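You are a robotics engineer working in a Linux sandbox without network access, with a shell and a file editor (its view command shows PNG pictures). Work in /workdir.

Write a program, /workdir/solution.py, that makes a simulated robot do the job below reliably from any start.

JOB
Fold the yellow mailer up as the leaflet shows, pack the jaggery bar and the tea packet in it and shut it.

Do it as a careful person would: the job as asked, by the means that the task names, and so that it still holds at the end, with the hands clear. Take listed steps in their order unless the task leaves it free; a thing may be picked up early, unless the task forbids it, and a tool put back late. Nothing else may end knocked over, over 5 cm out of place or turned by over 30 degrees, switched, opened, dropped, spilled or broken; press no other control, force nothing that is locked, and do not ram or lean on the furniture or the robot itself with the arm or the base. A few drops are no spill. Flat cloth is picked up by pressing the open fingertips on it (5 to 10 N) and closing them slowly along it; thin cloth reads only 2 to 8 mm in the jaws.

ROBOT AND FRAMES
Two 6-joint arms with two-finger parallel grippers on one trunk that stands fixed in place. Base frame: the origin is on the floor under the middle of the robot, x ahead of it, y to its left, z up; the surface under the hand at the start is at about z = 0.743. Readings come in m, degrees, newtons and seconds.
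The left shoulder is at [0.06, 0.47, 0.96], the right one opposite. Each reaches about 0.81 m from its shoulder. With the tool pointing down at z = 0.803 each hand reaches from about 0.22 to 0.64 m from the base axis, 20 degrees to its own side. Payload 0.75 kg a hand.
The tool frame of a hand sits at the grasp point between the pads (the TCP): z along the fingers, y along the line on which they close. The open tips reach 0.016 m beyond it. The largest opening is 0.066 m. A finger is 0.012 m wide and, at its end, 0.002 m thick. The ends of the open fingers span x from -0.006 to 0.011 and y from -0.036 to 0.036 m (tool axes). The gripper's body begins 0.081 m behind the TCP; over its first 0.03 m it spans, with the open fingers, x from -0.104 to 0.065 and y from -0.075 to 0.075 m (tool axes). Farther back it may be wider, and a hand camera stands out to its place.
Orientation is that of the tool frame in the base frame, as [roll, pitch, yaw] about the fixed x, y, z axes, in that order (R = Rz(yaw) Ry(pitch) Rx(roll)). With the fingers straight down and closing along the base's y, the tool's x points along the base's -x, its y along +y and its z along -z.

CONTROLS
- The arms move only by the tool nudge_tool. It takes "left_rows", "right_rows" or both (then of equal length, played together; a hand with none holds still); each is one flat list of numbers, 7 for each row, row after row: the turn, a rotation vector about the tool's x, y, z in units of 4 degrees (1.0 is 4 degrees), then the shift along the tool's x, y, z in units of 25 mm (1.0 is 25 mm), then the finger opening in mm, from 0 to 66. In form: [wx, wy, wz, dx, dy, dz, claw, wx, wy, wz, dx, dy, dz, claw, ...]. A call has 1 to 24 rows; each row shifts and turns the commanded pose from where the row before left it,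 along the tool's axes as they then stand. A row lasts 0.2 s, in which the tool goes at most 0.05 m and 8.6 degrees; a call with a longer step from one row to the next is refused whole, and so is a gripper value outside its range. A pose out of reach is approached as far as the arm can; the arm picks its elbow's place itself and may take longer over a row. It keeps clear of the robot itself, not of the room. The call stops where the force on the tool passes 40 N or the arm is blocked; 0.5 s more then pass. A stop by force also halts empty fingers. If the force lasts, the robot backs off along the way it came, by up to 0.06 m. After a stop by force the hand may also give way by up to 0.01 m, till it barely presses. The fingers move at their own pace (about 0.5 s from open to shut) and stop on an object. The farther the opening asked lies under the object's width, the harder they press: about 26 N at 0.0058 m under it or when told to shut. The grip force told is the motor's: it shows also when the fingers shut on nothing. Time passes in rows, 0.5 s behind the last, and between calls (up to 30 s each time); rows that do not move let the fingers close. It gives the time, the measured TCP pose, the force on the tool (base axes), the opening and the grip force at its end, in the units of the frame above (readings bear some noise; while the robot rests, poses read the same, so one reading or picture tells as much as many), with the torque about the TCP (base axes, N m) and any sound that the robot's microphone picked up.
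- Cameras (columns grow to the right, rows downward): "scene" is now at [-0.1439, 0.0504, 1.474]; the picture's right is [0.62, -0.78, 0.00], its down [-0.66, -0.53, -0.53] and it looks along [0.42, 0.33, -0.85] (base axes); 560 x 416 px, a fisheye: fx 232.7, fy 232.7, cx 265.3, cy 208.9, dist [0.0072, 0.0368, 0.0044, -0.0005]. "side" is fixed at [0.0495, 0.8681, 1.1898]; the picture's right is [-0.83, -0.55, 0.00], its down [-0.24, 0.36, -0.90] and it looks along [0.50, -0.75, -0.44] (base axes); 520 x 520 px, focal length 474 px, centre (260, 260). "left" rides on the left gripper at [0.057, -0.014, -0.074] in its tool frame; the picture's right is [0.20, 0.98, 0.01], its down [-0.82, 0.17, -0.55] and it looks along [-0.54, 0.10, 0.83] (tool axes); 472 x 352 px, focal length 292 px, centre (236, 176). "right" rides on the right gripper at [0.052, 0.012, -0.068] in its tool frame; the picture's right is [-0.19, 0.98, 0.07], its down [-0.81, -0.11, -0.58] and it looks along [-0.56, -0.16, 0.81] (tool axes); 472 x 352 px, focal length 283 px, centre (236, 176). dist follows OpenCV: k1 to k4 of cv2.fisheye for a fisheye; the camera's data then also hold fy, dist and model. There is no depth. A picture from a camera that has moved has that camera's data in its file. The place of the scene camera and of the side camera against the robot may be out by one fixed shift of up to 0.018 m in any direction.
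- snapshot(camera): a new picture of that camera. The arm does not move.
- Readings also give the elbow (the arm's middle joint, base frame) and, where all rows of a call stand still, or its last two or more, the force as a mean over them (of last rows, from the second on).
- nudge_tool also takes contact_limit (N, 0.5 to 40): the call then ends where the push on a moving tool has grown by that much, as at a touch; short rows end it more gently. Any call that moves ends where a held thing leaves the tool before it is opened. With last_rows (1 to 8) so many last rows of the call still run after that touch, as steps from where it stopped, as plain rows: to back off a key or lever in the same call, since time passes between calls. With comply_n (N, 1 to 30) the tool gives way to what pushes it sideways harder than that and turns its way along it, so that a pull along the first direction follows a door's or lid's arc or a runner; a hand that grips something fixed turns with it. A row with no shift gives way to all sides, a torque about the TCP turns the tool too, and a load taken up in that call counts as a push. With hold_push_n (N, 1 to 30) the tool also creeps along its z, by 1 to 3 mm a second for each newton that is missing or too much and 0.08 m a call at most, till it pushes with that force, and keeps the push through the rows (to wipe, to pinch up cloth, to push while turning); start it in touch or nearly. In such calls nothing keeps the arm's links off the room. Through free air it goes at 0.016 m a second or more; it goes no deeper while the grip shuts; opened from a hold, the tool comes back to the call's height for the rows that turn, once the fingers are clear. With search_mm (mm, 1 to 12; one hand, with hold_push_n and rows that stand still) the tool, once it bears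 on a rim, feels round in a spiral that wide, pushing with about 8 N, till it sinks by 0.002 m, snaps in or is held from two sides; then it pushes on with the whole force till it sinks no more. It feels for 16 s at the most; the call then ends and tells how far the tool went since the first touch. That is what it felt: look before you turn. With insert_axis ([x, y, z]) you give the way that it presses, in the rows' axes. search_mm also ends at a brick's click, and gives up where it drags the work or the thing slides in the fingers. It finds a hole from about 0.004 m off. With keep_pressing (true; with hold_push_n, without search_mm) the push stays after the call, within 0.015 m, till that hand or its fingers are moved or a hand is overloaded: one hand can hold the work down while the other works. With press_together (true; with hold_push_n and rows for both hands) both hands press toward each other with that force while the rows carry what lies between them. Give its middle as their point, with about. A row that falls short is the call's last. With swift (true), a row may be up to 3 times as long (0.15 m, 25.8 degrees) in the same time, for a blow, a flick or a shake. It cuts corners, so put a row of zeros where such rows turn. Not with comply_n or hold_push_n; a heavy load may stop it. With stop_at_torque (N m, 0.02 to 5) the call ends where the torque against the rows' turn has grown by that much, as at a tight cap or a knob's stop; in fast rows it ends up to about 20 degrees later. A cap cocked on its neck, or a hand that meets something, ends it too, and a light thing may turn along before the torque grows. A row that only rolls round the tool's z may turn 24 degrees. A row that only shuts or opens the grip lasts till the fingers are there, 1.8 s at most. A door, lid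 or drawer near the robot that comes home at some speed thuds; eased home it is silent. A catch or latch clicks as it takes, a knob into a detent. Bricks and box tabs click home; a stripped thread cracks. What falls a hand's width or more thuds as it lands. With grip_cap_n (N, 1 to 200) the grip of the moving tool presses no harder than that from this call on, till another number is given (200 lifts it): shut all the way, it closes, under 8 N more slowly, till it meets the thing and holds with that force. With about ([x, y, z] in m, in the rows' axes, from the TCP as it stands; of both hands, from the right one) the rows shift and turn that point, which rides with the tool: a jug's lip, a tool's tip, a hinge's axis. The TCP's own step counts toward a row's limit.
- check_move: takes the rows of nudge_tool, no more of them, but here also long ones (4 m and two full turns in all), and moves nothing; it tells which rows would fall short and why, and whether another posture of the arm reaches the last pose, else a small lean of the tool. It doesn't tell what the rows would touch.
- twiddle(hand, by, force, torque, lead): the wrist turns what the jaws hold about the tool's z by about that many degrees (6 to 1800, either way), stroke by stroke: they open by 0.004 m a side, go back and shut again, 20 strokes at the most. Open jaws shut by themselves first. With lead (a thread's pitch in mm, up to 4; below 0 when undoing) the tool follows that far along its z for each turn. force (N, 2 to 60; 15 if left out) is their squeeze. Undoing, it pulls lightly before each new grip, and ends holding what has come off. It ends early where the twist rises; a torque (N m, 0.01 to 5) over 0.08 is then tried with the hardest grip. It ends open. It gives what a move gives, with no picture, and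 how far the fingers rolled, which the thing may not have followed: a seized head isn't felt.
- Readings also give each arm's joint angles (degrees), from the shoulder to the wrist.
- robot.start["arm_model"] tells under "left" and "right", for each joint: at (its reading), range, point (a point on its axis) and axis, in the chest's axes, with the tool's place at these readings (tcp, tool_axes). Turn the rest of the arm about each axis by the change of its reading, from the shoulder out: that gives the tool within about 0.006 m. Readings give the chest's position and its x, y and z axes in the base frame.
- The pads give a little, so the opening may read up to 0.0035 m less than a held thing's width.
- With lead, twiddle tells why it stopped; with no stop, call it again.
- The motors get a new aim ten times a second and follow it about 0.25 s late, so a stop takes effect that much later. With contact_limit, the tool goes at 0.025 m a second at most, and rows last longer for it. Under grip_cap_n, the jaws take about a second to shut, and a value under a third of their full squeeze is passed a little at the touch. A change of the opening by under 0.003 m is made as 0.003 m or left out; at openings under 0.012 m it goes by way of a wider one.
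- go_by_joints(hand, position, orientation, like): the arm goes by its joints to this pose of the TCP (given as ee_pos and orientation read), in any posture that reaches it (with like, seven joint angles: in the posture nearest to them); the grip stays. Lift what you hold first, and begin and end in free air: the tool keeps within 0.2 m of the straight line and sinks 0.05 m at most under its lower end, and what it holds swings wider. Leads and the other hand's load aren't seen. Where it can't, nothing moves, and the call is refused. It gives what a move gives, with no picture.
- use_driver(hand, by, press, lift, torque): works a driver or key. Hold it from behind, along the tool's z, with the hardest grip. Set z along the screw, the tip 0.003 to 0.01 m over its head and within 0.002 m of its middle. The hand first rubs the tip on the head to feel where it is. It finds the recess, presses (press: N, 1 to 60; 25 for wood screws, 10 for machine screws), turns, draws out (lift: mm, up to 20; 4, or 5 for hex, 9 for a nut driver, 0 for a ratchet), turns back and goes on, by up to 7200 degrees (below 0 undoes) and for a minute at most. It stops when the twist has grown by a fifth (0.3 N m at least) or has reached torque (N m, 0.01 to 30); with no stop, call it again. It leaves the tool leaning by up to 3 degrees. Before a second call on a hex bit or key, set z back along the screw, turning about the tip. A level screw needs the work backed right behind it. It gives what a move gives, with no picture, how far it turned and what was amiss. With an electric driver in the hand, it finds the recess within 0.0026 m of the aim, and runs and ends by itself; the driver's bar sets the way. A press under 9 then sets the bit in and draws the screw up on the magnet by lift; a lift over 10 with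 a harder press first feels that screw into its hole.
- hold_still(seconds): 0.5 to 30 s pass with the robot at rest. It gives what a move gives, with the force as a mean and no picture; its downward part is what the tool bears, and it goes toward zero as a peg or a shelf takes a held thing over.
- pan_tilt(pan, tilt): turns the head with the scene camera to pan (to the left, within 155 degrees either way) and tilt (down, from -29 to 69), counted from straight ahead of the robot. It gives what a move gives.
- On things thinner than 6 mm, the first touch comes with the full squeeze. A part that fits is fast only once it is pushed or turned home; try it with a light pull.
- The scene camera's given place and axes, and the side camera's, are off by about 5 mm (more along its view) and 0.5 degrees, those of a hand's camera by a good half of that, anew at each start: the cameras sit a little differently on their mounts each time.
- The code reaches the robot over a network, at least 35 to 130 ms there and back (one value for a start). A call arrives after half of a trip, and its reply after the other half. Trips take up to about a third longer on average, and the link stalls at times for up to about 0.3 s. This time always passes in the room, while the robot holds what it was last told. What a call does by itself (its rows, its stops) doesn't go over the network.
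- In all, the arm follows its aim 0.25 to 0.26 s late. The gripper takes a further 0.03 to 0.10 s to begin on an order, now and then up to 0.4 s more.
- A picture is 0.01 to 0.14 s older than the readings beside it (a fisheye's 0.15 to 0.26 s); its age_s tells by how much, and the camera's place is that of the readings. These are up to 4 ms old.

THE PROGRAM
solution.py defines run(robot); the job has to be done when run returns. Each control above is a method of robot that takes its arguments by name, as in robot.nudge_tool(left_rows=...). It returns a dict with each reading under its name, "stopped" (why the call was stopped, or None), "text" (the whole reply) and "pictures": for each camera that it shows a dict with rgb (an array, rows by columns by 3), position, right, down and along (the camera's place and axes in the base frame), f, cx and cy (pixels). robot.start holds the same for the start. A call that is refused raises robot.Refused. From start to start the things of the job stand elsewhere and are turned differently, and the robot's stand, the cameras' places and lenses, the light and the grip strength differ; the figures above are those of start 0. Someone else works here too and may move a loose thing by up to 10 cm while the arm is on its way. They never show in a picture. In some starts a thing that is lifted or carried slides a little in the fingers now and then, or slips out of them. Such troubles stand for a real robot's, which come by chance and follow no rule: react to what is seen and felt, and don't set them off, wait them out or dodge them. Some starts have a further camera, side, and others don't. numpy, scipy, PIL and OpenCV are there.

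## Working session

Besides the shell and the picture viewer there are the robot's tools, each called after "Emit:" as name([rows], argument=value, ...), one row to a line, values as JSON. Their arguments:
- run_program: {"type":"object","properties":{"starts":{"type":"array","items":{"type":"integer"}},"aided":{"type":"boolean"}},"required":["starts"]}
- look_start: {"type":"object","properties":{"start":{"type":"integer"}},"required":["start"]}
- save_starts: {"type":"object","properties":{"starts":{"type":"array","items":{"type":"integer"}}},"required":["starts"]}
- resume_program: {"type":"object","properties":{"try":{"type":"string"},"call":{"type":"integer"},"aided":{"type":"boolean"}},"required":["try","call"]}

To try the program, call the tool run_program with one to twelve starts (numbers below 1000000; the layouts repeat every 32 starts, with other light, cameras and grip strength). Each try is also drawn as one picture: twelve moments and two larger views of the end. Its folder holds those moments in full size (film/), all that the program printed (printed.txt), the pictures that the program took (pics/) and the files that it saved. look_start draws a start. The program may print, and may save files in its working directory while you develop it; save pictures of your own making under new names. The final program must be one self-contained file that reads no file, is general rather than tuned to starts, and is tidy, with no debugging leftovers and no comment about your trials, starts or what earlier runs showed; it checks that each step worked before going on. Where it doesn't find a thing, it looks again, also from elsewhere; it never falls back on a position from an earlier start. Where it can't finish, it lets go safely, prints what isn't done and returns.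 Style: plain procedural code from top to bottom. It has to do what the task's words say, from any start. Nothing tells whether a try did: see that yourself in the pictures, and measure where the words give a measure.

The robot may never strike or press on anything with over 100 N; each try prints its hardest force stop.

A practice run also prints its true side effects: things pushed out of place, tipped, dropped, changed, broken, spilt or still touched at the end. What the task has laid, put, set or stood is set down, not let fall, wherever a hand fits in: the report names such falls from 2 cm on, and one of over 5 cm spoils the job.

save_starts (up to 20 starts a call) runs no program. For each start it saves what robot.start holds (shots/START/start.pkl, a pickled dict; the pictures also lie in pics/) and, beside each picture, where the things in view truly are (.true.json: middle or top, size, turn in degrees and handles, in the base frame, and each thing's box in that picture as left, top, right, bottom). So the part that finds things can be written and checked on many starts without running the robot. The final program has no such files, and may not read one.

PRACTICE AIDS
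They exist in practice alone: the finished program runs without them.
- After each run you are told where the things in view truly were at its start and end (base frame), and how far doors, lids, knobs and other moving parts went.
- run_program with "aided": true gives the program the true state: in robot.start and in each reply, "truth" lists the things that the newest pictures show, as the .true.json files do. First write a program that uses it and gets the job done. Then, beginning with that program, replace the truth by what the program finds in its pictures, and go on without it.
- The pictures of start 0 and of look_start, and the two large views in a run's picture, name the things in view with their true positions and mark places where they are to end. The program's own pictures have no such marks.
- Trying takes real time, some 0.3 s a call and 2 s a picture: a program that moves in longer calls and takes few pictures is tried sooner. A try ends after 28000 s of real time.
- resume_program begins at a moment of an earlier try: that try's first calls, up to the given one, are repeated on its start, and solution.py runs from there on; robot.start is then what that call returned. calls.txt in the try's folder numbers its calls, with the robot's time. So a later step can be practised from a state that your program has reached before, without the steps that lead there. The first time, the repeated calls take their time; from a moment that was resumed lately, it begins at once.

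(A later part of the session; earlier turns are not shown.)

Emit:
run_program(starts=[654159,268853,778820,376951,834826,724985,989230,883388,776839,684704,968127,556787])

```text
start 654159: the program ran to its end; ended at 864 s after 451 calls; force stops 0; side effects: none; picture: runs/069_start654159/film.png
truly, at the start (base frame, m): yellow mailer middle [0.371, 0.241, 0.735], turned -92.0 degrees; jaggery bar middle [0.489, -0.216, 0.747], turned 135.0 degrees; yellow mailer inside top [0.375, 0.241, 0.736], turned -92.0 degrees; tea packet middle [0.415, -0.279, 0.748], turned 62.0 degrees; yellow mailer right inner wall middle [0.362, 0.044, 0.735], turned to 0.0 degrees (shut 90.0, open 0.0); yellow mailer right front ear middle [0.276, 0.129, 0.735], turned to -0.0 degrees (shut 90.0, open 0.0); yellow mailer right outer wall middle [0.365, 0.115, 0.735], turned to -0.0 degrees (shut 90.0, open 0.0); yellow mailer right wall top middle [0.364, 0.079, 0.735], turned to 0.0 degrees (shut 90.0, open 0.0); yellow mailer front wall middle [0.28, 0.245, 0.735], turned to 0.0 degrees (shut 90.0, open 0.0); yellow mailer right back ear middle [0.456, 0.121, 0.735], turned to 0.0 degrees (shut 90.0, open 0.0); yellow mailer back wall middle [0.462, 0.237, 0.735], turned to -0.0 degrees (shut 90.0, open 0.0); yellow mailer left front ear middle [0.286, 0.361, 0.735], turned to -0.0 degrees (shut 90.0, open 0.0); parcel tray middle [0.454, -0.25, 0.739], turned 135.0 degrees; yellow mailer left outer wall middle [0.376, 0.367, 0.735], turned to -0.0 degrees (shut 90.0, open 0.0); yellow mailer right lid wing middle [0.548, 0.127, 0.735], turned to 0.0 degrees (shut 90.0, open 0.0); yellow mailer lid middle [0.552, 0.233, 0.735], turned to -0.0 degrees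 (shut 90.0, open 0.0)
truly, at the end (base frame, m): yellow mailer middle [0.362, 0.048, 0.735], turned 0.0 degrees; jaggery bar middle [0.365, 0.067, 0.746], turned -179.0 degrees; yellow mailer inside top [0.362, 0.052, 0.736], turned 0.0 degrees; tea packet middle [0.363, 0.066, 0.766], turned -179.0 degrees; parcel tray middle [0.454, -0.25, 0.739], turned 135.0 degrees; yellow mailer back wall middle [0.362, 0.106, 0.767], turned to 91.2 degrees (shut 90.0, open 0.0); napkin middle [0.698, -0.351, 0.756], its own corners [[0.697, -0.333, 0.734], [0.697, -0.452, 0.742], [0.735, -0.464, 0.734], [0.763, -0.228, 0.734]], 30% lying open; yellow mailer left back ear middle [0.272, 0.08, 0.765], turned to 89.5 degrees (shut 90.0, open 0.0); yellow mailer right back ear middle [0.452, 0.08, 0.765], turned to 89.5 degrees (shut 90.0, open 0.0); yellow mailer lid middle [0.362, 0.048, 0.797], turned to 91.1 degrees (shut 90.0, open 0.0)
truly, parts that move: yellow mailer right inner wall turns from 90 (shut) to 0 (open) degrees: 0 at the start, 0 to 110.1 on the way, 99.2 at the end; yellow mailer right front ear turns from 90 (shut) to 0 (open) degrees: -0 at the start, -0 to 172 on the way, 89.5 at the end; yellow mailer right outer wall turns from 90 (shut) to 0 (open) degrees: -0 at the start, -0 to 90.4 on the way, 89.7 at the end; yellow mailer right wall top turns from 90 (shut) to 0 (open) degrees: 0 at the start, -0.5 to 98 on the way, 80.1 at the end; yellow mailer front wall turns from 90 (shut) to 0 (open) degrees: 0 at the start, 0 to 103.3 on the way, 89.2 at the end; yellow mailer right back ear turns from 90 (shut) to 0 (open) degrees: 0 at the start, -46 to 172 on the way, 89.5 at the end; yellow mailer back wall turns from 90 (shut) to 0 (open) degrees: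 -0 at the start, -0 to 152.5 on the way, 91.2 at the end; yellow mailer left front ear turns from 90 (shut) to 0 (open) degrees: -0 at the start, -0 to 172 on the way, 89.5 at the end
The mailer is folded, packed and shut.

start 268853: the program ran to its end; ended at 896 s after 463 calls; force stops 0; side effects: none; picture: runs/069_start268853/film.png
truly, at the start (base frame, m): yellow mailer middle [0.335, 0.229, 0.739], turned -90.0 degrees; jaggery bar middle [0.493, -0.194, 0.752], turned 59.0 degrees; yellow mailer inside top [0.339, 0.229, 0.741], turned -90.0 degrees; tea packet middle [0.403, -0.139, 0.752], turned 67.0 degrees; yellow mailer left back ear middle [0.424, 0.345, 0.739], turned to 0.0 degrees (shut 90.0, open 0.0); yellow mailer left outer wall middle [0.334, 0.355, 0.739], turned to -0.0 degrees (shut 90.0, open 0.0); yellow mailer back wall middle [0.427, 0.229, 0.739], turned to -0.0 degrees (shut 90.0, open 0.0); yellow mailer left lid wing middle [0.516, 0.336, 0.739], turned to 0.0 degrees (shut 90.0, open 0.0); yellow mailer left wall top middle [0.334, 0.39, 0.739], turned to 0.0 degrees (shut 90.0, open 0.0); yellow mailer left inner wall middle [0.334, 0.426, 0.739], turned to 0.0 degrees (shut 90.0, open 0.0); yellow mailer lid middle [0.516, 0.23, 0.739], turned to -0.0 degrees (shut 90.0, open 0.0); yellow mailer left front ear middle [0.244, 0.344, 0.739], turned to -0.0 degrees (shut 90.0, open 0.0); yellow mailer right inner wall middle [0.336, 0.031, 0.739], turned to 0.0 degrees (shut 90.0, open 0.0); yellow mailer right wall top middle [0.336, 0.067, 0.739], turned to 0.0 degrees (shut 90.0, open 0.0); yellow mailer front wall middle [0.244, 0.228, 0.739], turned to 0.0 degrees (shut 90.0, open 0.0); parcel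 tray middle [0.453, -0.17, 0.744], turned 59.0 degrees
truly, at the end (base frame, m): yellow mailer middle [0.359, 0.041, 0.739], turned -1.0 degrees; jaggery bar middle [0.358, 0.057, 0.751], turned 180.0 degrees; yellow mailer inside top [0.359, 0.045, 0.741], turned -1.0 degrees; tea packet middle [0.359, 0.059, 0.772], turned 178.0 degrees; napkin middle [0.616, -0.354, 0.761], its own corners [[0.616, -0.335, 0.739], [0.609, -0.454, 0.746], [0.647, -0.468, 0.739], [0.687, -0.234, 0.739]], 30% lying open; parcel tray middle [0.453, -0.17, 0.744], turned 59.0 degrees; yellow mailer back wall middle [0.359, 0.1, 0.772], turned to 91.2 degrees (shut 90.0, open 0.0); yellow mailer left back ear middle [0.269, 0.074, 0.77], turned to 89.5 degrees (shut 90.0, open 0.0); yellow mailer right back ear middle [0.449, 0.072, 0.77], turned to 89.5 degrees (shut 90.0, open 0.0)
truly, parts that move: yellow mailer left back ear turns from 90 (shut) to 0 (open) degrees: 0 at the start, -40.4 to 172 on the way, 89.5 at the end; yellow mailer left outer wall turns from 90 (shut) to 0 (open) degrees: -0 at the start, -0 to 90.4 on the way, 89.7 at the end; yellow mailer back wall turns from 90 (shut) to 0 (open) degrees: -0 at the start, -0 to 152.3 on the way, 91.2 at the end; yellow mailer left lid wing turns from 90 (shut) to 0 (open) degrees: 0 at the start, -6.6 to 172 on the way, 103.2 at the end; yellow mailer left wall top turns from 90 (shut) to 0 (open) degrees: 0 at the start, 0 to 97.9 on the way, 79.9 at the end; yellow mailer left inner wall turns from 90 (shut) to 0 (open) degrees: 0 at the start, -0.1 to 110.9 on the way, 99.4 at the end; yellow mailer lid turns from 90 (shut) to 0 (open) degrees: -0 at the start, -44.9 to 91.2 on the way, 91.1 at the end; yellow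 mailer left front ear turns from 90 (shut) to 0 (open) degrees: -0 at the start, -0 to 172 on the way, 89.5 at the end
The mailer is folded, packed and shut.

start 778820: the program ran to its end; ended at 867 s after 439 calls; force stops 0; side effects: none; picture: runs/069_start778820/film.png
truly, at the start (base frame, m): yellow mailer middle [0.384, 0.119, 0.734], turned -57.0 degrees; jaggery bar middle [0.45, -0.2, 0.746], turned 144.0 degrees; yellow mailer inside top [0.387, 0.122, 0.736], turned -57.0 degrees; tea packet middle [0.344, -0.231, 0.747], turned 115.0 degrees; parcel tray middle [0.405, -0.219, 0.739], turned -77.0 degrees; yellow mailer right front ear middle [0.372, -0.027, 0.734], turned to -0.0 degrees (shut 90.0, open 0.0); yellow mailer right inner wall middle [0.492, -0.045, 0.734], turned to 0.0 degrees (shut 90.0, open 0.0); yellow mailer right wall top middle [0.472, -0.016, 0.734], turned to 0.0 degrees (shut 90.0, open 0.0); yellow mailer right outer wall middle [0.453, 0.014, 0.734], turned to -0.0 degrees (shut 90.0, open 0.0); yellow mailer front wall middle [0.307, 0.069, 0.734], turned to 0.0 degrees (shut 90.0, open 0.0); yellow mailer left front ear middle [0.244, 0.167, 0.734], turned to -0.0 degrees (shut 90.0, open 0.0); yellow mailer left outer wall middle [0.314, 0.225, 0.734], turned to -0.0 degrees (shut 90.0, open 0.0); yellow mailer back wall middle [0.46, 0.17, 0.734], turned to -0.0 degrees (shut 90.0, open 0.0); yellow mailer left wall top middle [0.295, 0.255, 0.734], turned to 0.0 degrees (shut 90.0, open 0.0); yellow mailer left back ear middle [0.395, 0.266, 0.734], turned to 0.0 degrees (shut 90.0, open 0.0); yellow mailer left inner wall middle [0.275, 0.284, 0.734], turned to 0.0 degrees (shut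 90.0, open 0.0)
truly, at the end (base frame, m): yellow mailer middle [0.36, 0.055, 0.734], turned 1.0 degrees; jaggery bar middle [0.363, 0.074, 0.745], turned -179.0 degrees; yellow mailer inside top [0.36, 0.059, 0.736], turned 1.0 degrees; tea packet middle [0.361, 0.073, 0.765], turned -180.0 degrees; parcel tray middle [0.405, -0.219, 0.739], turned -76.0 degrees; napkin middle [0.611, -0.356, 0.756], its own corners [[0.61, -0.337, 0.733], [0.607, -0.456, 0.741], [0.644, -0.47, 0.733], [0.679, -0.235, 0.733]], 30% lying open; yellow mailer back wall middle [0.359, 0.114, 0.767], turned to 90.9 degrees (shut 90.0, open 0.0); yellow mailer left back ear middle [0.269, 0.086, 0.765], turned to 89.5 degrees (shut 90.0, open 0.0); yellow mailer right back ear middle [0.449, 0.088, 0.765], turned to 89.5 degrees (shut 90.0, open 0.0); yellow mailer lid middle [0.36, 0.056, 0.797], turned to 91.4 degrees (shut 90.0, open 0.0); yellow mailer left wall top middle [0.269, 0.054, 0.8], turned to 79.8 degrees (shut 90.0, open 0.0)
truly, parts that move: yellow mailer right front ear turns from 90 (shut) to 0 (open) degrees: -0 at the start, -0 to 172 on the way, 89.5 at the end; yellow mailer right inner wall turns from 90 (shut) to 0 (open) degrees: 0 at the start, 0 to 110 on the way, 98.9 at the end; yellow mailer right wall top turns from 90 (shut) to 0 (open) degrees: 0 at the start, -0.6 to 97.9 on the way, 80.4 at the end; yellow mailer right outer wall turns from 90 (shut) to 0 (open) degrees: -0 at the start, -0 to 90.4 on the way, 89.7 at the end; yellow mailer front wall turns from 90 (shut) to 0 (open) degrees: 0 at the start, 0 to 102.2 on the way, 89.4 at the end; yellow mailer left front ear turns from 90 (shut) to 0 (open) degrees: -0 at the start, -0 to 172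 on the way, 89.5 at the end; yellow mailer left outer wall turns from 90 (shut) to 0 (open) degrees: -0 at the start, -0 to 90.4 on the way, 89.7 at the end; yellow mailer back wall turns from 90 (shut) to 0 (open) degrees: -0 at the start, -0 to 152.1 on the way, 90.9 at the end
The mailer is folded, packed and shut.

start 376951: the program ran to its end; ended at 904 s after 457 calls; force stops 0; side effects: none; picture: runs/069_start376951/film.png
truly, at the start (base frame, m): yellow mailer middle [0.321, 0.22, 0.749], turned -70.0 degrees; jaggery bar middle [0.372, -0.221, 0.761], turned -53.0 degrees; yellow mailer inside top [0.324, 0.221, 0.75], turned -70.0 degrees; tea packet middle [0.419, -0.165, 0.761], turned 127.0 degrees; yellow mailer back wall middle [0.406, 0.252, 0.749], turned to -0.0 degrees (shut 90.0, open 0.0); yellow mailer right inner wall middle [0.389, 0.035, 0.749], turned to 0.0 degrees (shut 90.0, open 0.0); yellow mailer lid middle [0.491, 0.283, 0.749], turned to -0.0 degrees (shut 90.0, open 0.0); yellow mailer right wall top middle [0.377, 0.068, 0.749], turned to 0.0 degrees (shut 90.0, open 0.0); yellow mailer right back ear middle [0.445, 0.142, 0.749], turned to 0.0 degrees (shut 90.0, open 0.0); parcel tray middle [0.402, -0.188, 0.753], turned -42.0 degrees; yellow mailer right front ear middle [0.276, 0.079, 0.749], turned to -0.0 degrees (shut 90.0, open 0.0); yellow mailer right lid wing middle [0.528, 0.184, 0.749], turned to 0.0 degrees (shut 90.0, open 0.0); yellow mailer right outer wall middle [0.364, 0.102, 0.749], turned to -0.0 degrees (shut 90.0, open 0.0); yellow mailer left back ear middle [0.365, 0.36, 0.749], turned to 0.0 degrees (shut 90.0, open 0.0); yellow mailer left lid wing middle [0.454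, 0.383, 0.749], turned to 0.0 degrees (shut 90.0, open 0.0); yellow mailer tuck flap middle [0.571, 0.313, 0.749], turned to -0.0 degrees (shut 90.0, open 0.0)
truly, at the end (base frame, m): yellow mailer middle [0.355, 0.053, 0.749], turned 0.0 degrees; jaggery bar middle [0.356, 0.071, 0.76], turned 0.0 degrees; yellow mailer inside top [0.355, 0.057, 0.75], turned 0.0 degrees; tea packet middle [0.356, 0.072, 0.779], turned -180.0 degrees; napkin middle [0.53, -0.415, 0.77], its own corners [[0.532, -0.396, 0.748], [0.512, -0.514, 0.755], [0.548, -0.532, 0.748], [0.615, -0.304, 0.748]], 30% lying open; parcel tray middle [0.402, -0.189, 0.753], turned -43.0 degrees; yellow mailer back wall middle [0.355, 0.111, 0.781], turned to 91.1 degrees (shut 90.0, open 0.0); yellow mailer left back ear middle [0.265, 0.085, 0.779], turned to 89.5 degrees (shut 90.0, open 0.0); yellow mailer right back ear middle [0.445, 0.084, 0.779], turned to 89.5 degrees (shut 90.0, open 0.0); yellow mailer lid middle [0.355, 0.053, 0.811], turned to 91.2 degrees (shut 90.0, open 0.0); yellow mailer left wall top middle [0.265, 0.053, 0.814], turned to 80.5 degrees (shut 90.0, open 0.0)
truly, parts that move: yellow mailer back wall turns from 90 (shut) to 0 (open) degrees: -0 at the start, -0 to 151.7 on the way, 91.1 at the end; yellow mailer right inner wall turns from 90 (shut) to 0 (open) degrees: 0 at the start, 0 to 109.6 on the way, 98 at the end; yellow mailer lid turns from 90 (shut) to 0 (open) degrees: -0 at the start, -42.4 to 91.2 on the way, 91.2 at the end; yellow mailer right wall top turns from 90 (shut) to 0 (open) degrees: 0 at the start, -0.6 to 98.1 on the way, 81.3 at the end; yellow mailer right back ear turns from 90 (shut) to 0 (open) degrees: 0 at the start, -43.2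 to 172 on the way, 89.5 at the end; yellow mailer right front ear turns from 90 (shut) to 0 (open) degrees: -0 at the start, -0 to 172 on the way, 89.5 at the end; yellow mailer right lid wing turns from 90 (shut) to 0 (open) degrees: 0 at the start, 0 to 172 on the way, 98.3 at the end; yellow mailer right outer wall turns from 90 (shut) to 0 (open) degrees: -0 at the start, -0 to 90.4 on the way, 89.6 at the end
The mailer is folded, packed and shut.

start 834826: the program ran to its end; ended at 276 s after 139 calls; force stops 0; side effects: none; picture: runs/069_start834826/film.png
truly, at the start (base frame, m): yellow mailer middle [0.293, 0.203, 0.732], turned -103.0 degrees; jaggery bar middle [0.335, -0.203, 0.744], turned -10.0 degrees; yellow mailer inside top [0.297, 0.202, 0.733], turned -103.0 degrees; tea packet middle [0.353, -0.107, 0.745], turned 38.0 degrees; yellow mailer left back ear middle [0.407, 0.296, 0.732], turned to 0.0 degrees (shut 90.0, open 0.0); yellow mailer left lid wing middle [0.495, 0.265, 0.732], turned to 0.0 degrees (shut 90.0, open 0.0); yellow mailer back wall middle [0.382, 0.182, 0.732], turned to -0.0 degrees (shut 90.0, open 0.0); yellow mailer lid middle [0.47, 0.162, 0.732], turned to -0.0 degrees (shut 90.0, open 0.0); yellow mailer left outer wall middle [0.322, 0.326, 0.732], turned to -0.0 degrees (shut 90.0, open 0.0); yellow mailer tuck flap middle [0.554, 0.142, 0.732], turned to -0.0 degrees (shut 90.0, open 0.0); yellow mailer left wall top middle [0.33, 0.36, 0.732], turned to 0.0 degrees (shut 90.0, open 0.0); yellow mailer right lid wing middle [0.446, 0.058, 0.732], turned to 0.0 degrees (shut 90.0, open 0.0); yellow mailer left inner wall middle [0.338, 0.395, 0.732], turned to 0.0 degrees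 (shut 90.0, open 0.0); yellow mailer right back ear middle [0.355, 0.069, 0.732], turned to 0.0 degrees (shut 90.0, open 0.0); yellow mailer right inner wall middle [0.248, 0.011, 0.732], turned to 0.0 degrees (shut 90.0, open 0.0); parcel tray middle [0.344, -0.155, 0.736], turned -11.0 degrees
truly, at the end (base frame, m): yellow mailer middle [0.291, 0.205, 0.732], turned -104.0 degrees; jaggery bar middle [0.335, -0.203, 0.744], turned -10.0 degrees; yellow mailer inside top [0.295, 0.204, 0.733], turned -104.0 degrees; tea packet middle [0.353, -0.107, 0.745], turned 38.0 degrees; yellow mailer left wall top middle [0.33, 0.362, 0.732], turned to 0.4 degrees (shut 90.0, open 0.0); yellow mailer right inner wall middle [0.244, 0.014, 0.732], turned to 0.0 degrees (shut 90.0, open 0.0); yellow mailer left outer wall middle [0.322, 0.328, 0.732], turned to -0.0 degrees (shut 90.0, open 0.0); yellow mailer left inner wall middle [0.339, 0.397, 0.732], turned to -0.0 degrees (shut 90.0, open 0.0); yellow mailer right wall top middle [0.253, 0.048, 0.732], turned to -0.0 degrees (shut 90.0, open 0.0); yellow mailer left back ear middle [0.407, 0.296, 0.732], turned to 0.0 degrees (shut 90.0, open 0.0); yellow mailer right outer wall middle [0.261, 0.083, 0.732], turned to -0.0 degrees (shut 90.0, open 0.0); yellow mailer left front ear middle [0.232, 0.34, 0.732], turned to 0.0 degrees (shut 90.0, open 0.0); yellow mailer right back ear middle [0.351, 0.071, 0.732], turned to 0.0 degrees (shut 90.0, open 0.0); yellow mailer right front ear middle [0.176, 0.114, 0.732], turned to -0.0 degrees (shut 90.0, open 0.0); yellow mailer back wall middle [0.38, 0.183, 0.732], turned to -0.0 degrees (shut 90.0, open 0.0); yellow mailer left lid wing middle [0.494, 0.265, 0.732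], turned to 0.0 degrees (shut 90.0, open 0.0)
truly, parts that move: yellow mailer left back ear turns from 90 (shut) to 0 (open) degrees: 0 at the start, 0 to 0 on the way, 0 at the end; yellow mailer left lid wing turns from 90 (shut) to 0 (open) degrees: 0 at the start, 0 to 0 on the way, 0 at the end; yellow mailer back wall turns from 90 (shut) to 0 (open) degrees: -0 at the start, -0 to -0 on the way, -0 at the end; yellow mailer lid turns from 90 (shut) to 0 (open) degrees: -0 at the start, -0 to -0 on the way, 0 at the end; yellow mailer left outer wall turns from 90 (shut) to 0 (open) degrees: -0 at the start, -0 to -0 on the way, -0 at the end; yellow mailer tuck flap turns from 90 (shut) to 0 (open) degrees: -0 at the start, -0 to -0 on the way, -0 at the end; yellow mailer left wall top turns from 90 (shut) to 0 (open) degrees: 0 at the start, 0 to 0.4 on the way, 0.4 at the end; yellow mailer right lid wing turns from 90 (shut) to 0 (open) degrees: 0 at the start, 0 to 0 on the way, 0 at the end
Trouble in raising the back wall: a pose was out of reach
Trouble in raising the back wall: a pose was out of reach
Trouble in raising the back wall: a pose was out of reach
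Trouble in raising the back wall: a pose was out of reach
Trouble in raising the back wall: a pose was out of reach
Trouble in raising the back wall: a pose was out of reach
Not done: raising the back wall, raising the front wall, closing the left side, closing the right side, folding the lid's flaps, packing the jaggery bar and the tea packet, shutting the lid

start 724985: the program ran to its end; ended at 960 s after 501 calls; force stops 1, the hardest at 45 N; side effects: none; picture: runs/069_start724985/film.png
truly, at the start (base frame, m): yellow mailer middle [0.357, 0.294, 0.735], turned -82.0 degrees; jaggery bar middle [0.426, -0.229, 0.749], turned -2.0 degrees; yellow mailer inside top [0.361, 0.295, 0.737], turned -82.0 degrees; tea packet middle [0.43, -0.125, 0.748], turned 176.0 degrees; yellow mailer left back ear middle [0.43, 0.422, 0.735], turned to 0.0 degrees (shut 90.0, open 0.0); yellow mailer back wall middle [0.447, 0.307, 0.735], turned to -0.0 degrees (shut 90.0, open 0.0); yellow mailer left outer wall middle [0.339, 0.419, 0.735], turned to -0.0 degrees (shut 90.0, open 0.0); yellow mailer left wall top middle [0.334, 0.455, 0.735], turned to 0.0 degrees (shut 90.0, open 0.0); yellow mailer left lid wing middle [0.522, 0.425, 0.735], turned to 0.0 degrees (shut 90.0, open 0.0); yellow mailer lid middle [0.536, 0.32, 0.735], turned to -0.0 degrees (shut 90.0, open 0.0); yellow mailer left inner wall middle [0.329, 0.49, 0.735], turned to 0.0 degrees (shut 90.0, open 0.0); yellow mailer left front ear middle [0.251, 0.397, 0.735], turned to -0.0 degrees (shut 90.0, open 0.0); yellow mailer front wall middle [0.266, 0.282, 0.735], turned to 0.0 degrees (shut 90.0, open 0.0); yellow mailer right back ear middle [0.462, 0.192,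 0.735], turned to 0.0 degrees (shut 90.0, open 0.0); yellow mailer right outer wall middle [0.374, 0.17, 0.735], turned to -0.0 degrees (shut 90.0, open 0.0); yellow mailer right lid wing middle [0.552, 0.215, 0.735], turned to 0.0 degrees (shut 90.0, open 0.0)
truly, at the end (base frame, m): yellow mailer middle [0.353, 0.041, 0.735], turned 1.0 degrees; jaggery bar middle [0.352, 0.058, 0.748], turned 2.0 degrees; yellow mailer inside top [0.353, 0.045, 0.737], turned 1.0 degrees; tea packet middle [0.36, 0.058, 0.769], turned -178.0 degrees; napkin middle [0.592, -0.311, 0.757], its own corners [[0.592, -0.292, 0.734], [0.586, -0.411, 0.742], [0.623, -0.426, 0.734], [0.663, -0.191, 0.734]], 30% lying open; parcel tray middle [0.419, -0.185, 0.74], turned -4.0 degrees; yellow mailer back wall middle [0.352, 0.099, 0.768], turned to 91.0 degrees (shut 90.0, open 0.0); yellow mailer left back ear middle [0.263, 0.071, 0.766], turned to 89.5 degrees (shut 90.0, open 0.0)
truly, parts that move: yellow mailer left back ear turns from 90 (shut) to 0 (open) degrees: 0 at the start, -39.2 to 172 on the way, 89.5 at the end; yellow mailer back wall turns from 90 (shut) to 0 (open) degrees: -0 at the start, -0 to 151.8 on the way, 91 at the end; yellow mailer left outer wall turns from 90 (shut) to 0 (open) degrees: -0 at the start, -0 to 90.4 on the way, 89.7 at the end; yellow mailer left wall top turns from 90 (shut) to 0 (open) degrees: 0 at the start, 0 to 95.8 on the way, 80 at the end; yellow mailer left lid wing turns from 90 (shut) to 0 (open) degrees: 0 at the start, -6.9 to 172 on the way, 103.2 at the end; yellow mailer lid turns from 90 (shut) to 0 (open) degrees: -0 at the start, -45.6 to 91.3 on the way, 91.3 at the end; yellow mailer left inner wall turns from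 90 (shut) to 0 (open) degrees: 0 at the start, -0.1 to 111.3 on the way, 99.3 at the end; yellow mailer left front ear turns from 90 (shut) to 0 (open) degrees: -0 at the start, -0 to 172 on the way, 89.5 at the end
Trouble in raising the back wall: stopped in row 1 (left hand): the force on the tool passed its limit at 45 N (the readings are from after the stop); the commanded pose is now the measured one
Trouble in raising the front wall: the finger slid off the card's edge
The mailer is folded, packed and shut.

start 989230: the program ran to its end; ended at 910 s after 449 calls; force stops 0; side effects: none; picture: runs/069_start989230/film.png
truly, at the start (base frame, m): yellow mailer middle [0.312, 0.184, 0.748], turned -99.0 degrees; jaggery bar middle [0.378, -0.187, 0.76], turned -34.0 degrees; yellow mailer inside top [0.316, 0.184, 0.75], turned -99.0 degrees; tea packet middle [0.355, -0.254, 0.761], turned -28.0 degrees; yellow mailer right inner wall middle [0.281, -0.01, 0.748], turned to 0.0 degrees (shut 90.0, open 0.0); yellow mailer right wall top middle [0.286, 0.025, 0.748], turned to 0.0 degrees (shut 90.0, open 0.0); parcel tray middle [0.367, -0.233, 0.752], turned -28.0 degrees; yellow mailer right back ear middle [0.383, 0.055, 0.748], turned to 0.0 degrees (shut 90.0, open 0.0); yellow mailer right outer wall middle [0.292, 0.06, 0.748], turned to -0.0 degrees (shut 90.0, open 0.0); yellow mailer back wall middle [0.403, 0.17, 0.748], turned to -0.0 degrees (shut 90.0, open 0.0); yellow mailer front wall middle [0.222, 0.199, 0.748], turned to 0.0 degrees (shut 90.0, open 0.0); yellow mailer right lid wing middle [0.475, 0.05, 0.748], turned to 0.0 degrees (shut 90.0, open 0.0); yellow mailer right front ear middle [0.205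, 0.084, 0.748], turned to -0.0 degrees (shut 90.0, open 0.0); yellow mailer left outer wall middle [0.333, 0.309, 0.748], turned to -0.0 degrees (shut 90.0, open 0.0); yellow mailer left back ear middle [0.42, 0.285, 0.748], turned to 0.0 degrees (shut 90.0, open 0.0); yellow mailer lid middle [0.491, 0.155, 0.748], turned to -0.0 degrees (shut 90.0, open 0.0)
truly, at the end (base frame, m): yellow mailer middle [0.363, 0.054, 0.748], turned 1.0 degrees; jaggery bar middle [0.366, 0.071, 0.759], turned 1.0 degrees; yellow mailer inside top [0.362, 0.058, 0.75], turned 1.0 degrees; tea packet middle [0.361, 0.07, 0.779], turned 1.0 degrees; parcel tray middle [0.367, -0.233, 0.752], turned -28.0 degrees; napkin middle [0.568, -0.369, 0.77], its own corners [[0.569, -0.351, 0.747], [0.555, -0.469, 0.755], [0.591, -0.486, 0.747], [0.647, -0.255, 0.747]], 30% lying open; yellow mailer back wall middle [0.362, 0.112, 0.781], turned to 91.1 degrees (shut 90.0, open 0.0); yellow mailer left back ear middle [0.272, 0.085, 0.779], turned to 89.5 degrees (shut 90.0, open 0.0); yellow mailer right back ear middle [0.452, 0.087, 0.779], turned to 89.5 degrees (shut 90.0, open 0.0); yellow mailer lid middle [0.363, 0.054, 0.811], turned to 91.2 degrees (shut 90.0, open 0.0); yellow mailer left wall top middle [0.272, 0.053, 0.814], turned to 79.7 degrees (shut 90.0, open 0.0)
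truly, parts that move: yellow mailer right inner wall turns from 90 (shut) to 0 (open) degrees: 0 at the start, 0 to 109.1 on the way, 99.2 at the end; yellow mailer right wall top turns from 90 (shut) to 0 (open) degrees: 0 at the start, -0.4 to 93.4 on the way, 80 at the end; yellow mailer right back ear turns from 90 (shut) to 0 (open) degrees: 0 at the start, -44.2 to 172 on the way, 89.5 at the end; yellow mailer right outer wall turns from 90 (shut) to 0 (open) degrees: -0 at the start, -0 to 90.4 on the way, 89.7 at the end; yellow mailer back wall turns from 90 (shut) to 0 (open) degrees: -0 at the start, -0 to 152 on the way, 91.1 at the end; yellow mailer front wall turns from 90 (shut) to 0 (open) degrees: 0 at the start, 0 to 101.4 on the way, 89.3 at the end; yellow mailer right lid wing turns from 90 (shut) to 0 (open) degrees: 0 at the start, 0 to 172 on the way, 98.9 at the end; yellow mailer right front ear turns from 90 (shut) to 0 (open) degrees: -0 at the start, -0 to 172 on the way, 89.5 at the end
The mailer is folded, packed and shut.

start 883388: the program ran to its end; ended at 898 s after 466 calls; force stops 0; side effects: none; picture: runs/069_start883388/film.png
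truly, at the start (base frame, m): yellow mailer middle [0.326, 0.162, 0.749], turned -36.0 degrees; jaggery bar middle [0.563, -0.158, 0.76], turned -140.0 degrees; yellow mailer inside top [0.328, 0.165, 0.75], turned -36.0 degrees; tea packet middle [0.504, -0.089, 0.762], turned 8.0 degrees; yellow mailer front wall middle [0.272, 0.088, 0.749], turned to 0.0 degrees (shut 90.0, open 0.0); yellow mailer back wall middle [0.38, 0.236, 0.749], turned to -0.0 degrees (shut 90.0, open 0.0); yellow mailer right outer wall middle [0.427, 0.087, 0.749], turned to -0.0 degrees (shut 90.0, open 0.0); yellow mailer right front ear middle [0.366, 0.021, 0.749], turned to -0.0 degrees (shut 90.0, open 0.0); yellow mailer left outer wall middle [0.224, 0.237, 0.749], turned to -0.0 degrees (shut 90.0, open 0.0); yellow mailer right back ear middle [0.473, 0.166, 0.749], turned to 0.0 degrees (shut 90.0, open 0.0); yellow mailer right wall top middle [0.456, 0.066, 0.749], turned to 0.0 degrees (shut 90.0, open 0.0); yellow mailer left front ear middle [0.179, 0.158, 0.749], turned to -0.0 degrees (shut 90.0, open 0.0); yellow mailer left back ear middle [0.285, 0.303, 0.749], turned to 0.0 degrees (shut 90.0, open 0.0); yellow mailer right inner wall middle [0.485, 0.045, 0.749], turned to 0.0 degrees (shut 90.0, open 0.0); yellow mailer lid middle [0.433, 0.308, 0.749], turned to -0.0 degrees (shut 90.0, open 0.0); yellow mailer left inner wall middle [0.167, 0.279, 0.749], turned to 0.0 degrees (shut 90.0, open 0.0)
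truly, at the end (base frame, m): yellow mailer middle [0.368, 0.054, 0.749], turned -1.0 degrees; jaggery bar middle [0.361, 0.07, 0.76], turned -2.0 degrees; yellow mailer inside top [0.368, 0.058, 0.75], turned -1.0 degrees; tea packet middle [0.367, 0.073, 0.78], turned 180.0 degrees; yellow mailer back wall middle [0.369, 0.112, 0.781], turned to 91.2 degrees (shut 90.0, open 0.0); yellow mailer left back ear middle [0.279, 0.088, 0.779], turned to 89.5 degrees (shut 90.0, open 0.0); mailer leaflet middle [0.753, 0.444, 0.88], turned -54.0 degrees; yellow mailer right back ear middle [0.459, 0.083, 0.779], turned to 89.5 degrees (shut 90.0, open 0.0); yellow mailer left wall top middle [0.278, 0.056, 0.814], turned to 80.4 degrees (shut 90.0, open 0.0); yellow mailer lid middle [0.368, 0.054, 0.811], turned to 91.1 degrees (shut 90.0, open 0.0); yellow mailer left lid wing middle [0.29, 0.056, 0.788], turned to 99.2 degrees (shut 90.0, open 0.0)
truly, parts that move: yellow mailer front wall turns from 90 (shut) to 0 (open) degrees: 0 at the start, 0 to 103.1 on the way, 89.2 at the end; yellow mailer back wall turns from 90 (shut) to 0 (open) degrees: -0 at the start, -0 to 152.3 on the way, 91.2 at the end; yellow mailer right outer wall turns from 90 (shut) to 0 (open) degrees: -0 at the start, -0 to 90.4 on the way, 89.7 at the end; yellow mailer right front ear turns from 90 (shut) to 0 (open) degrees: -0 at the start, -0 to 172 on the way, 89.5 at the end; yellow mailer left outer wall turns from 90 (shut) to 0 (open) degrees: -0 at the start, -0.2 to 90.4 on the way, 89.6 at the end; yellow mailer right back ear turns from 90 (shut) to 0 (open) degrees: 0 at the start, -45.2 to 172 on the way, 89.5 at the end; yellow mailer right wall top turns from 90 (shut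) to 0 (open) degrees: 0 at the start, -0.5 to 98 on the way, 80.4 at the end; yellow mailer left front ear turns from 90 (shut) to 0 (open) degrees: -0 at the start, -0 to 172 on the way, 89.5 at the end
The mailer is folded, packed and shut.

start 776839: the program ran to its end; ended at 906 s after 451 calls; force stops 0; side effects: none; picture: runs/069_start776839/film.png
truly, at the start (base frame, m): yellow mailer middle [0.369, 0.219, 0.741], turned -48.0 degrees; jaggery bar middle [0.318, -0.203, 0.753], turned 165.0 degrees; yellow mailer inside top [0.372, 0.221, 0.743], turned -48.0 degrees; tea packet middle [0.296, -0.278, 0.754], turned -11.0 degrees; parcel tray middle [0.31, -0.227, 0.746], turned -12.0 degrees; yellow mailer back wall middle [0.437, 0.28, 0.741], turned to -0.0 degrees (shut 90.0, open 0.0); yellow mailer right front ear middle [0.38, 0.072, 0.741], turned to -0.0 degrees (shut 90.0, open 0.0); yellow mailer front wall middle [0.302, 0.158, 0.741], turned to 0.0 degrees (shut 90.0, open 0.0); yellow mailer left outer wall middle [0.285, 0.312, 0.741], turned to -0.0 degrees (shut 90.0, open 0.0); yellow mailer left back ear middle [0.358, 0.365, 0.741], turned to 0.0 degrees (shut 90.0, open 0.0); yellow mailer right outer wall middle [0.454, 0.125, 0.741], turned to -0.0 degrees (shut 90.0, open 0.0); yellow mailer right back ear middle [0.514, 0.193, 0.741], turned to 0.0 degrees (shut 90.0, open 0.0); yellow mailer lid middle [0.504, 0.34, 0.741], turned to -0.0 degrees (shut 90.0, open 0.0); yellow mailer left wall top middle [0.261, 0.339, 0.741], turned to 0.0 degrees (shut 90.0, open 0.0); yellow mailer right inner wall middle [0.501, 0.072, 0.741], turned to 0.0 degrees (shut 90.0, open 0.0); yellow mailer left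 front ear middle [0.224, 0.245, 0.741], turned to -0.0 degrees (shut 90.0, open 0.0)
truly, at the end (base frame, m): yellow mailer middle [0.358, 0.055, 0.741], turned 0.0 degrees; jaggery bar middle [0.36, 0.072, 0.752], turned -178.0 degrees; yellow mailer inside top [0.358, 0.059, 0.743], turned 0.0 degrees; tea packet middle [0.362, 0.073, 0.772], turned 1.0 degrees; napkin middle [0.506, -0.411, 0.763], its own corners [[0.509, -0.392, 0.74], [0.484, -0.508, 0.748], [0.518, -0.529, 0.74], [0.596, -0.304, 0.74]], 30% lying open; parcel tray middle [0.31, -0.227, 0.746], turned -12.0 degrees; yellow mailer back wall middle [0.358, 0.113, 0.774], turned to 91.1 degrees (shut 90.0, open 0.0); yellow mailer left back ear middle [0.268, 0.086, 0.772], turned to 89.5 degrees (shut 90.0, open 0.0); yellow mailer right back ear middle [0.448, 0.087, 0.772], turned to 89.5 degrees (shut 90.0, open 0.0); yellow mailer lid middle [0.358, 0.055, 0.804], turned to 91.2 degrees (shut 90.0, open 0.0); yellow mailer left wall top middle [0.268, 0.054, 0.807], turned to 80.0 degrees (shut 90.0, open 0.0)
truly, parts that move: yellow mailer back wall turns from 90 (shut) to 0 (open) degrees: -0 at the start, -0 to 152 on the way, 91.1 at the end; yellow mailer right front ear turns from 90 (shut) to 0 (open) degrees: -0 at the start, -0 to 172 on the way, 89.5 at the end; yellow mailer front wall turns from 90 (shut) to 0 (open) degrees: 0 at the start, 0 to 102.8 on the way, 89.2 at the end; yellow mailer left outer wall turns from 90 (shut) to 0 (open) degrees: -0 at the start, -0.2 to 90.5 on the way, 89.7 at the end; yellow mailer left back ear turns from 90 (shut) to 0 (open) degrees: 0 at the start, -39.3 to 172 on the way, 89.5 at the end; yellow mailer right outer wall turns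 from 90 (shut) to 0 (open) degrees: -0 at the start, -0 to 90.4 on the way, 89.7 at the end; yellow mailer right back ear turns from 90 (shut) to 0 (open) degrees: 0 at the start, -44.1 to 172 on the way, 89.5 at the end; yellow mailer lid turns from 90 (shut) to 0 (open) degrees: -0 at the start, -45.1 to 91.2 on the way, 91.2 at the end
The mailer is folded, packed and shut.

start 684704: the program ran to its end; ended at 954 s after 465 calls; force stops 0; side effects: none; picture: runs/069_start684704/film.png
truly, at the start (base frame, m): yellow mailer middle [0.395, 0.279, 0.744], turned -81.0 degrees; jaggery bar middle [0.553, -0.054, 0.756], turned -116.0 degrees; yellow mailer inside top [0.399, 0.28, 0.746], turned -81.0 degrees; tea packet middle [0.472, -0.056, 0.757], turned -105.0 degrees; yellow mailer front wall middle [0.305, 0.266, 0.744], turned to 0.0 degrees (shut 90.0, open 0.0); yellow mailer right front ear middle [0.323, 0.151, 0.744], turned to -0.0 degrees (shut 90.0, open 0.0); yellow mailer right outer wall middle [0.414, 0.155, 0.744], turned to -0.0 degrees (shut 90.0, open 0.0); yellow mailer left front ear middle [0.289, 0.381, 0.744], turned to -0.0 degrees (shut 90.0, open 0.0); yellow mailer left outer wall middle [0.376, 0.404, 0.744], turned to -0.0 degrees (shut 90.0, open 0.0); yellow mailer right wall top middle [0.419, 0.119, 0.744], turned to 0.0 degrees (shut 90.0, open 0.0); yellow mailer back wall middle [0.486, 0.293, 0.744], turned to -0.0 degrees (shut 90.0, open 0.0); yellow mailer right inner wall middle [0.425, 0.084, 0.744], turned to 0.0 degrees (shut 90.0, open 0.0); yellow mailer right back ear middle [0.502, 0.178, 0.744], turned to 0.0 degrees (shut 90.0, open 0.0); yellow mailer left wall top middle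 [0.371, 0.439, 0.744], turned to 0.0 degrees (shut 90.0, open 0.0); yellow mailer left back ear middle [0.467, 0.407, 0.744], turned to 0.0 degrees (shut 90.0, open 0.0); parcel tray middle [0.511, -0.052, 0.749], turned -93.0 degrees
truly, at the end (base frame, m): yellow mailer middle [0.358, 0.082, 0.744], turned 6.0 degrees; jaggery bar middle [0.363, 0.097, 0.755], turned -175.0 degrees; yellow mailer inside top [0.358, 0.086, 0.746], turned 6.0 degrees; tea packet middle [0.356, 0.099, 0.775], turned -175.0 degrees; yellow mailer back wall middle [0.352, 0.14, 0.777], turned to 91.2 degrees (shut 90.0, open 0.0); yellow mailer right back ear middle [0.445, 0.123, 0.775], turned to 89.5 degrees (shut 90.0, open 0.0); yellow mailer left back ear middle [0.265, 0.105, 0.775], turned to 89.5 degrees (shut 90.0, open 0.0); yellow mailer lid middle [0.358, 0.082, 0.807], turned to 91.1 degrees (shut 90.0, open 0.0); yellow mailer right wall top middle [0.448, 0.091, 0.81], turned to 81.2 degrees (shut 90.0, open 0.0); yellow mailer right lid wing middle [0.436, 0.09, 0.783], turned to 99.0 degrees (shut 90.0, open 0.0); yellow mailer left wall top middle [0.268, 0.073, 0.81], turned to 79.4 degrees (shut 90.0, open 0.0); yellow mailer right inner wall middle [0.444, 0.09, 0.779], turned to 98.1 degrees (shut 90.0, open 0.0); yellow mailer left lid wing middle [0.282, 0.075, 0.784], turned to 103.3 degrees (shut 90.0, open 0.0); yellow mailer right outer wall middle [0.451, 0.091, 0.777], turned to 89.6 degrees (shut 90.0, open 0.0); yellow mailer left inner wall middle [0.272, 0.074, 0.779], turned to 99.9 degrees (shut 90.0, open 0.0); yellow mailer left outer wall middle [0.265, 0.073, 0.777], turned to 89.7 degrees (shut 90.0, open 0.0)
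truly, parts that move: yellow mailer front wall turns from 90 (shut) to 0 (open) degrees: 0 at the start, 0 to 102.7 on the way, 89.2 at the end; yellow mailer right front ear turns from 90 (shut) to 0 (open) degrees: -0 at the start, -0 to 172 on the way, 89.5 at the end; yellow mailer right outer wall turns from 90 (shut) to 0 (open) degrees: -0 at the start, -0 to 90.4 on the way, 89.6 at the end; yellow mailer left front ear turns from 90 (shut) to 0 (open) degrees: -0 at the start, -0 to 172 on the way, 89.5 at the end; yellow mailer left outer wall turns from 90 (shut) to 0 (open) degrees: -0 at the start, -0 to 90.4 on the way, 89.7 at the end; yellow mailer right wall top turns from 90 (shut) to 0 (open) degrees: 0 at the start, -0.4 to 98 on the way, 81.2 at the end; yellow mailer back wall turns from 90 (shut) to 0 (open) degrees: -0 at the start, -0 to 151.4 on the way, 91.2 at the end; yellow mailer right inner wall turns from 90 (shut) to 0 (open) degrees: 0 at the start, 0 to 110.1 on the way, 98.1 at the end
The mailer is folded, packed and shut.

start 968127: the program ran to its end; ended at 911 s after 476 calls; force stops 0; side effects: none; picture: runs/069_start968127/film.png
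truly, at the start (base frame, m): yellow mailer middle [0.294, 0.151, 0.747], turned -104.0 degrees; jaggery bar middle [0.332, -0.16, 0.76], turned 62.0 degrees; yellow mailer inside top [0.298, 0.15, 0.749], turned -104.0 degrees; tea packet middle [0.373, -0.234, 0.76], turned -151.0 degrees; yellow mailer left back ear middle [0.411, 0.241, 0.747], turned to 0.0 degrees (shut 90.0, open 0.0); yellow mailer back wall middle [0.383, 0.128, 0.747], turned to -0.0 degrees (shut 90.0, open 0.0); yellow mailer left outer wall middle [0.326, 0.273, 0.747], turned to -0.0 degrees (shut 90.0, open 0.0); yellow mailer left wall top middle [0.335, 0.308, 0.747], turned to 0.0 degrees (shut 90.0, open 0.0); yellow mailer left lid wing middle [0.497, 0.208, 0.747], turned to 0.0 degrees (shut 90.0, open 0.0); yellow mailer lid middle [0.47, 0.105, 0.747], turned to -0.0 degrees (shut 90.0, open 0.0); yellow mailer left inner wall middle [0.344, 0.342, 0.747], turned to 0.0 degrees (shut 90.0, open 0.0); yellow mailer left front ear middle [0.236, 0.286, 0.747], turned to -0.0 degrees (shut 90.0, open 0.0); yellow mailer front wall middle [0.206, 0.174, 0.747], turned to 0.0 degrees (shut 90.0, open 0.0); yellow mailer right back ear middle [0.353, 0.016, 0.747], turned to 0.0 degrees (shut 90.0, open 0.0); yellow mailer right outer wall middle [0.263, 0.029, 0.747], turned to -0.0 degrees (shut 90.0, open 0.0); yellow mailer right lid wing middle [0.444, 0.002, 0.747], turned to 0.0 degrees (shut 90.0, open 0.0)
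truly, at the end (base frame, m): yellow mailer middle [0.357, 0.048, 0.747], turned 0.0 degrees; jaggery bar middle [0.358, 0.066, 0.759], turned -180.0 degrees; yellow mailer inside top [0.357, 0.052, 0.749], turned 0.0 degrees; tea packet middle [0.357, 0.065, 0.778], turned 0.0 degrees; napkin middle [0.489, -0.405, 0.769], its own corners [[0.491, -0.386, 0.746], [0.474, -0.504, 0.754], [0.51, -0.522, 0.746], [0.57, -0.292, 0.746]], 30% lying open; parcel tray middle [0.353, -0.197, 0.752], turned -151.0 degrees; yellow mailer back wall middle [0.357, 0.107, 0.78], turned to 91.1 degrees (shut 90.0, open 0.0); yellow mailer left back ear middle [0.267, 0.08, 0.778], turned to 89.5 degrees (shut 90.0, open 0.0); yellow mailer right back ear middle [0.448, 0.08, 0.778], turned to 89.5 degrees (shut 90.0, open 0.0)
truly, parts that move: yellow mailer left back ear turns from 90 (shut) to 0 (open) degrees: 0 at the start, -39.2 to 172 on the way, 89.5 at the end; yellow mailer back wall turns from 90 (shut) to 0 (open) degrees: -0 at the start, -0 to 151.8 on the way, 91.1 at the end; yellow mailer left outer wall turns from 90 (shut) to 0 (open) degrees: -0 at the start, -0 to 90.4 on the way, 89.7 at the end; yellow mailer left wall top turns from 90 (shut) to 0 (open) degrees: 0 at the start, 0 to 97.7 on the way, 80.2 at the end; yellow mailer left lid wing turns from 90 (shut) to 0 (open) degrees: 0 at the start, -7.1 to 172 on the way, 103.2 at the end; yellow mailer lid turns from 90 (shut) to 0 (open) degrees: -0 at the start, -45.2 to 91.3 on the way, 91.2 at the end; yellow mailer left inner wall turns from 90 (shut) to 0 (open) degrees: 0 at the start, 0 to 110.8 on the way, 99 at the end; yellow mailer left front ear turns from 90 (shut) to 0 (open) degrees: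 -0 at the start, -0 to 172 on the way, 89.5 at the end
Trouble in raising the front wall: the finger slid off the card's edge
The mailer is folded, packed and shut.

start 556787: the program ran to its end; ended at 870 s after 461 calls; force stops 0; side effects: none; picture: runs/069_start556787/film.png
truly, at the start (base frame, m): yellow mailer middle [0.31, 0.192, 0.732], turned -58.0 degrees; jaggery bar middle [0.311, -0.166, 0.745], turned -61.0 degrees; yellow mailer inside top [0.313, 0.194, 0.733], turned -58.0 degrees; tea packet middle [0.39, -0.175, 0.744], turned -82.0 degrees; parcel tray middle [0.357, -0.174, 0.737], turned -100.0 degrees; yellow mailer lid middle [0.463, 0.289, 0.732], turned to -0.0 degrees (shut 90.0, open 0.0); yellow mailer left lid wing middle [0.407, 0.379, 0.732], turned to 0.0 degrees (shut 90.0, open 0.0); yellow mailer tuck flap middle [0.536, 0.334, 0.732], turned to -0.0 degrees (shut 90.0, open 0.0); yellow mailer back wall middle [0.387, 0.241, 0.732], turned to -0.0 degrees (shut 90.0, open 0.0); yellow mailer left back ear middle [0.324, 0.339, 0.732], turned to 0.0 degrees (shut 90.0, open 0.0); yellow mailer right inner wall middle [0.414, 0.025, 0.732], turned to 0.0 degrees (shut 90.0, open 0.0); yellow mailer right lid wing middle [0.52, 0.199, 0.732], turned to 0.0 degrees (shut 90.0, open 0.0); yellow mailer right wall top middle [0.396, 0.055, 0.732], turned to 0.0 degrees (shut 90.0, open 0.0); yellow mailer right front ear middle [0.295, 0.046, 0.732], turned to -0.0 degrees (shut 90.0, open 0.0); yellow mailer right back ear middle [0.448, 0.142, 0.732], turned to 0.0 degrees (shut 90.0, open 0.0); yellow mailer right outer wall middle [0.377, 0.085, 0.732], turned to -0.0 degrees (shut 90.0, open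 0.0)
truly, at the end (base frame, m): yellow mailer middle [0.355, 0.055, 0.732], turned 0.0 degrees; jaggery bar middle [0.354, 0.073, 0.744], turned 0.0 degrees; yellow mailer inside top [0.355, 0.059, 0.733], turned 0.0 degrees; tea packet middle [0.355, 0.074, 0.764], turned 0.0 degrees; napkin middle [0.562, -0.315, 0.753], its own corners [[0.561, -0.296, 0.731], [0.558, -0.415, 0.739], [0.596, -0.428, 0.731], [0.63, -0.193, 0.731]], 30% lying open; parcel tray middle [0.357, -0.174, 0.737], turned -100.0 degrees; yellow mailer back wall middle [0.354, 0.114, 0.764], turned to 91.0 degrees (shut 90.0, open 0.0); yellow mailer left back ear middle [0.264, 0.087, 0.762], turned to 89.5 degrees (shut 90.0, open 0.0); yellow mailer right back ear middle [0.445, 0.088, 0.762], turned to 89.5 degrees (shut 90.0, open 0.0); yellow mailer lid middle [0.355, 0.056, 0.794], turned to 91.3 degrees (shut 90.0, open 0.0); yellow mailer left wall top middle [0.265, 0.055, 0.797], turned to 79.6 degrees (shut 90.0, open 0.0)
truly, parts that move: yellow mailer lid turns from 90 (shut) to 0 (open) degrees: -0 at the start, -43.6 to 91.3 on the way, 91.3 at the end; yellow mailer left lid wing turns from 90 (shut) to 0 (open) degrees: 0 at the start, -6.1 to 172 on the way, 103.2 at the end; yellow mailer tuck flap turns from 90 (shut) to 0 (open) degrees: -0 at the start, -0 to 121.2 on the way, 88.3 at the end; yellow mailer back wall turns from 90 (shut) to 0 (open) degrees: -0 at the start, -0 to 152.4 on the way, 91 at the end; yellow mailer left back ear turns from 90 (shut) to 0 (open) degrees: 0 at the start, -41.1 to 172 on the way, 89.5 at the end; yellow mailer right inner wall turns from 90 (shut) to 0 (open) degrees: 0 at the start, 0 to 110.4 on the way, 99.2 at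 the end; yellow mailer right lid wing turns from 90 (shut) to 0 (open) degrees: 0 at the start, 0 to 172 on the way, 99.4 at the end; yellow mailer right wall top turns from 90 (shut) to 0 (open) degrees: 0 at the start, -0.4 to 97.9 on the way, 80 at the end
The mailer is folded, packed and shut.
```

```bash
cd /workdir; cp solution.py bak/solution_069.py; ls runs/069_start834826; tail -n 72 runs/069_start834826/calls.txt | head -30 | cut -c1-330
```

```text
calls.txt
film
film.png
pics
printed.txt
solution.py
68 126.0 s nudge_tool
69 127.3 s hold_still
70 127.4 s snapshot
71 133.0 s nudge_tool
72 134.0 s nudge_tool
73 134.1 s snapshot
74 136.4 s snapshot
75 136.7 s snapshot
76 141.6 s nudge_tool
77 147.0 s nudge_tool
78 147.1 s snapshot
79 148.2 s nudge_tool
80 149.6 s nudge_tool
81 150.6 s nudge_tool
82 152.4 s nudge_tool
83 153.2 s nudge_tool
84 155.0 s nudge_tool
85 156.8 s nudge_tool
86 162.0 s nudge_tool
87 162.1 s snapshot
88 167.0 s nudge_tool
89 172.4 s nudge_tool
90 172.5 s snapshot
91 173.5 s nudge_tool
92 174.9 s nudge_tool
93 176.8 s nudge_tool
94 177.8 s nudge_tool
95 179.6 s nudge_tool
96 181.5 s nudge_tool
97 186.7 s nudge_tool
```

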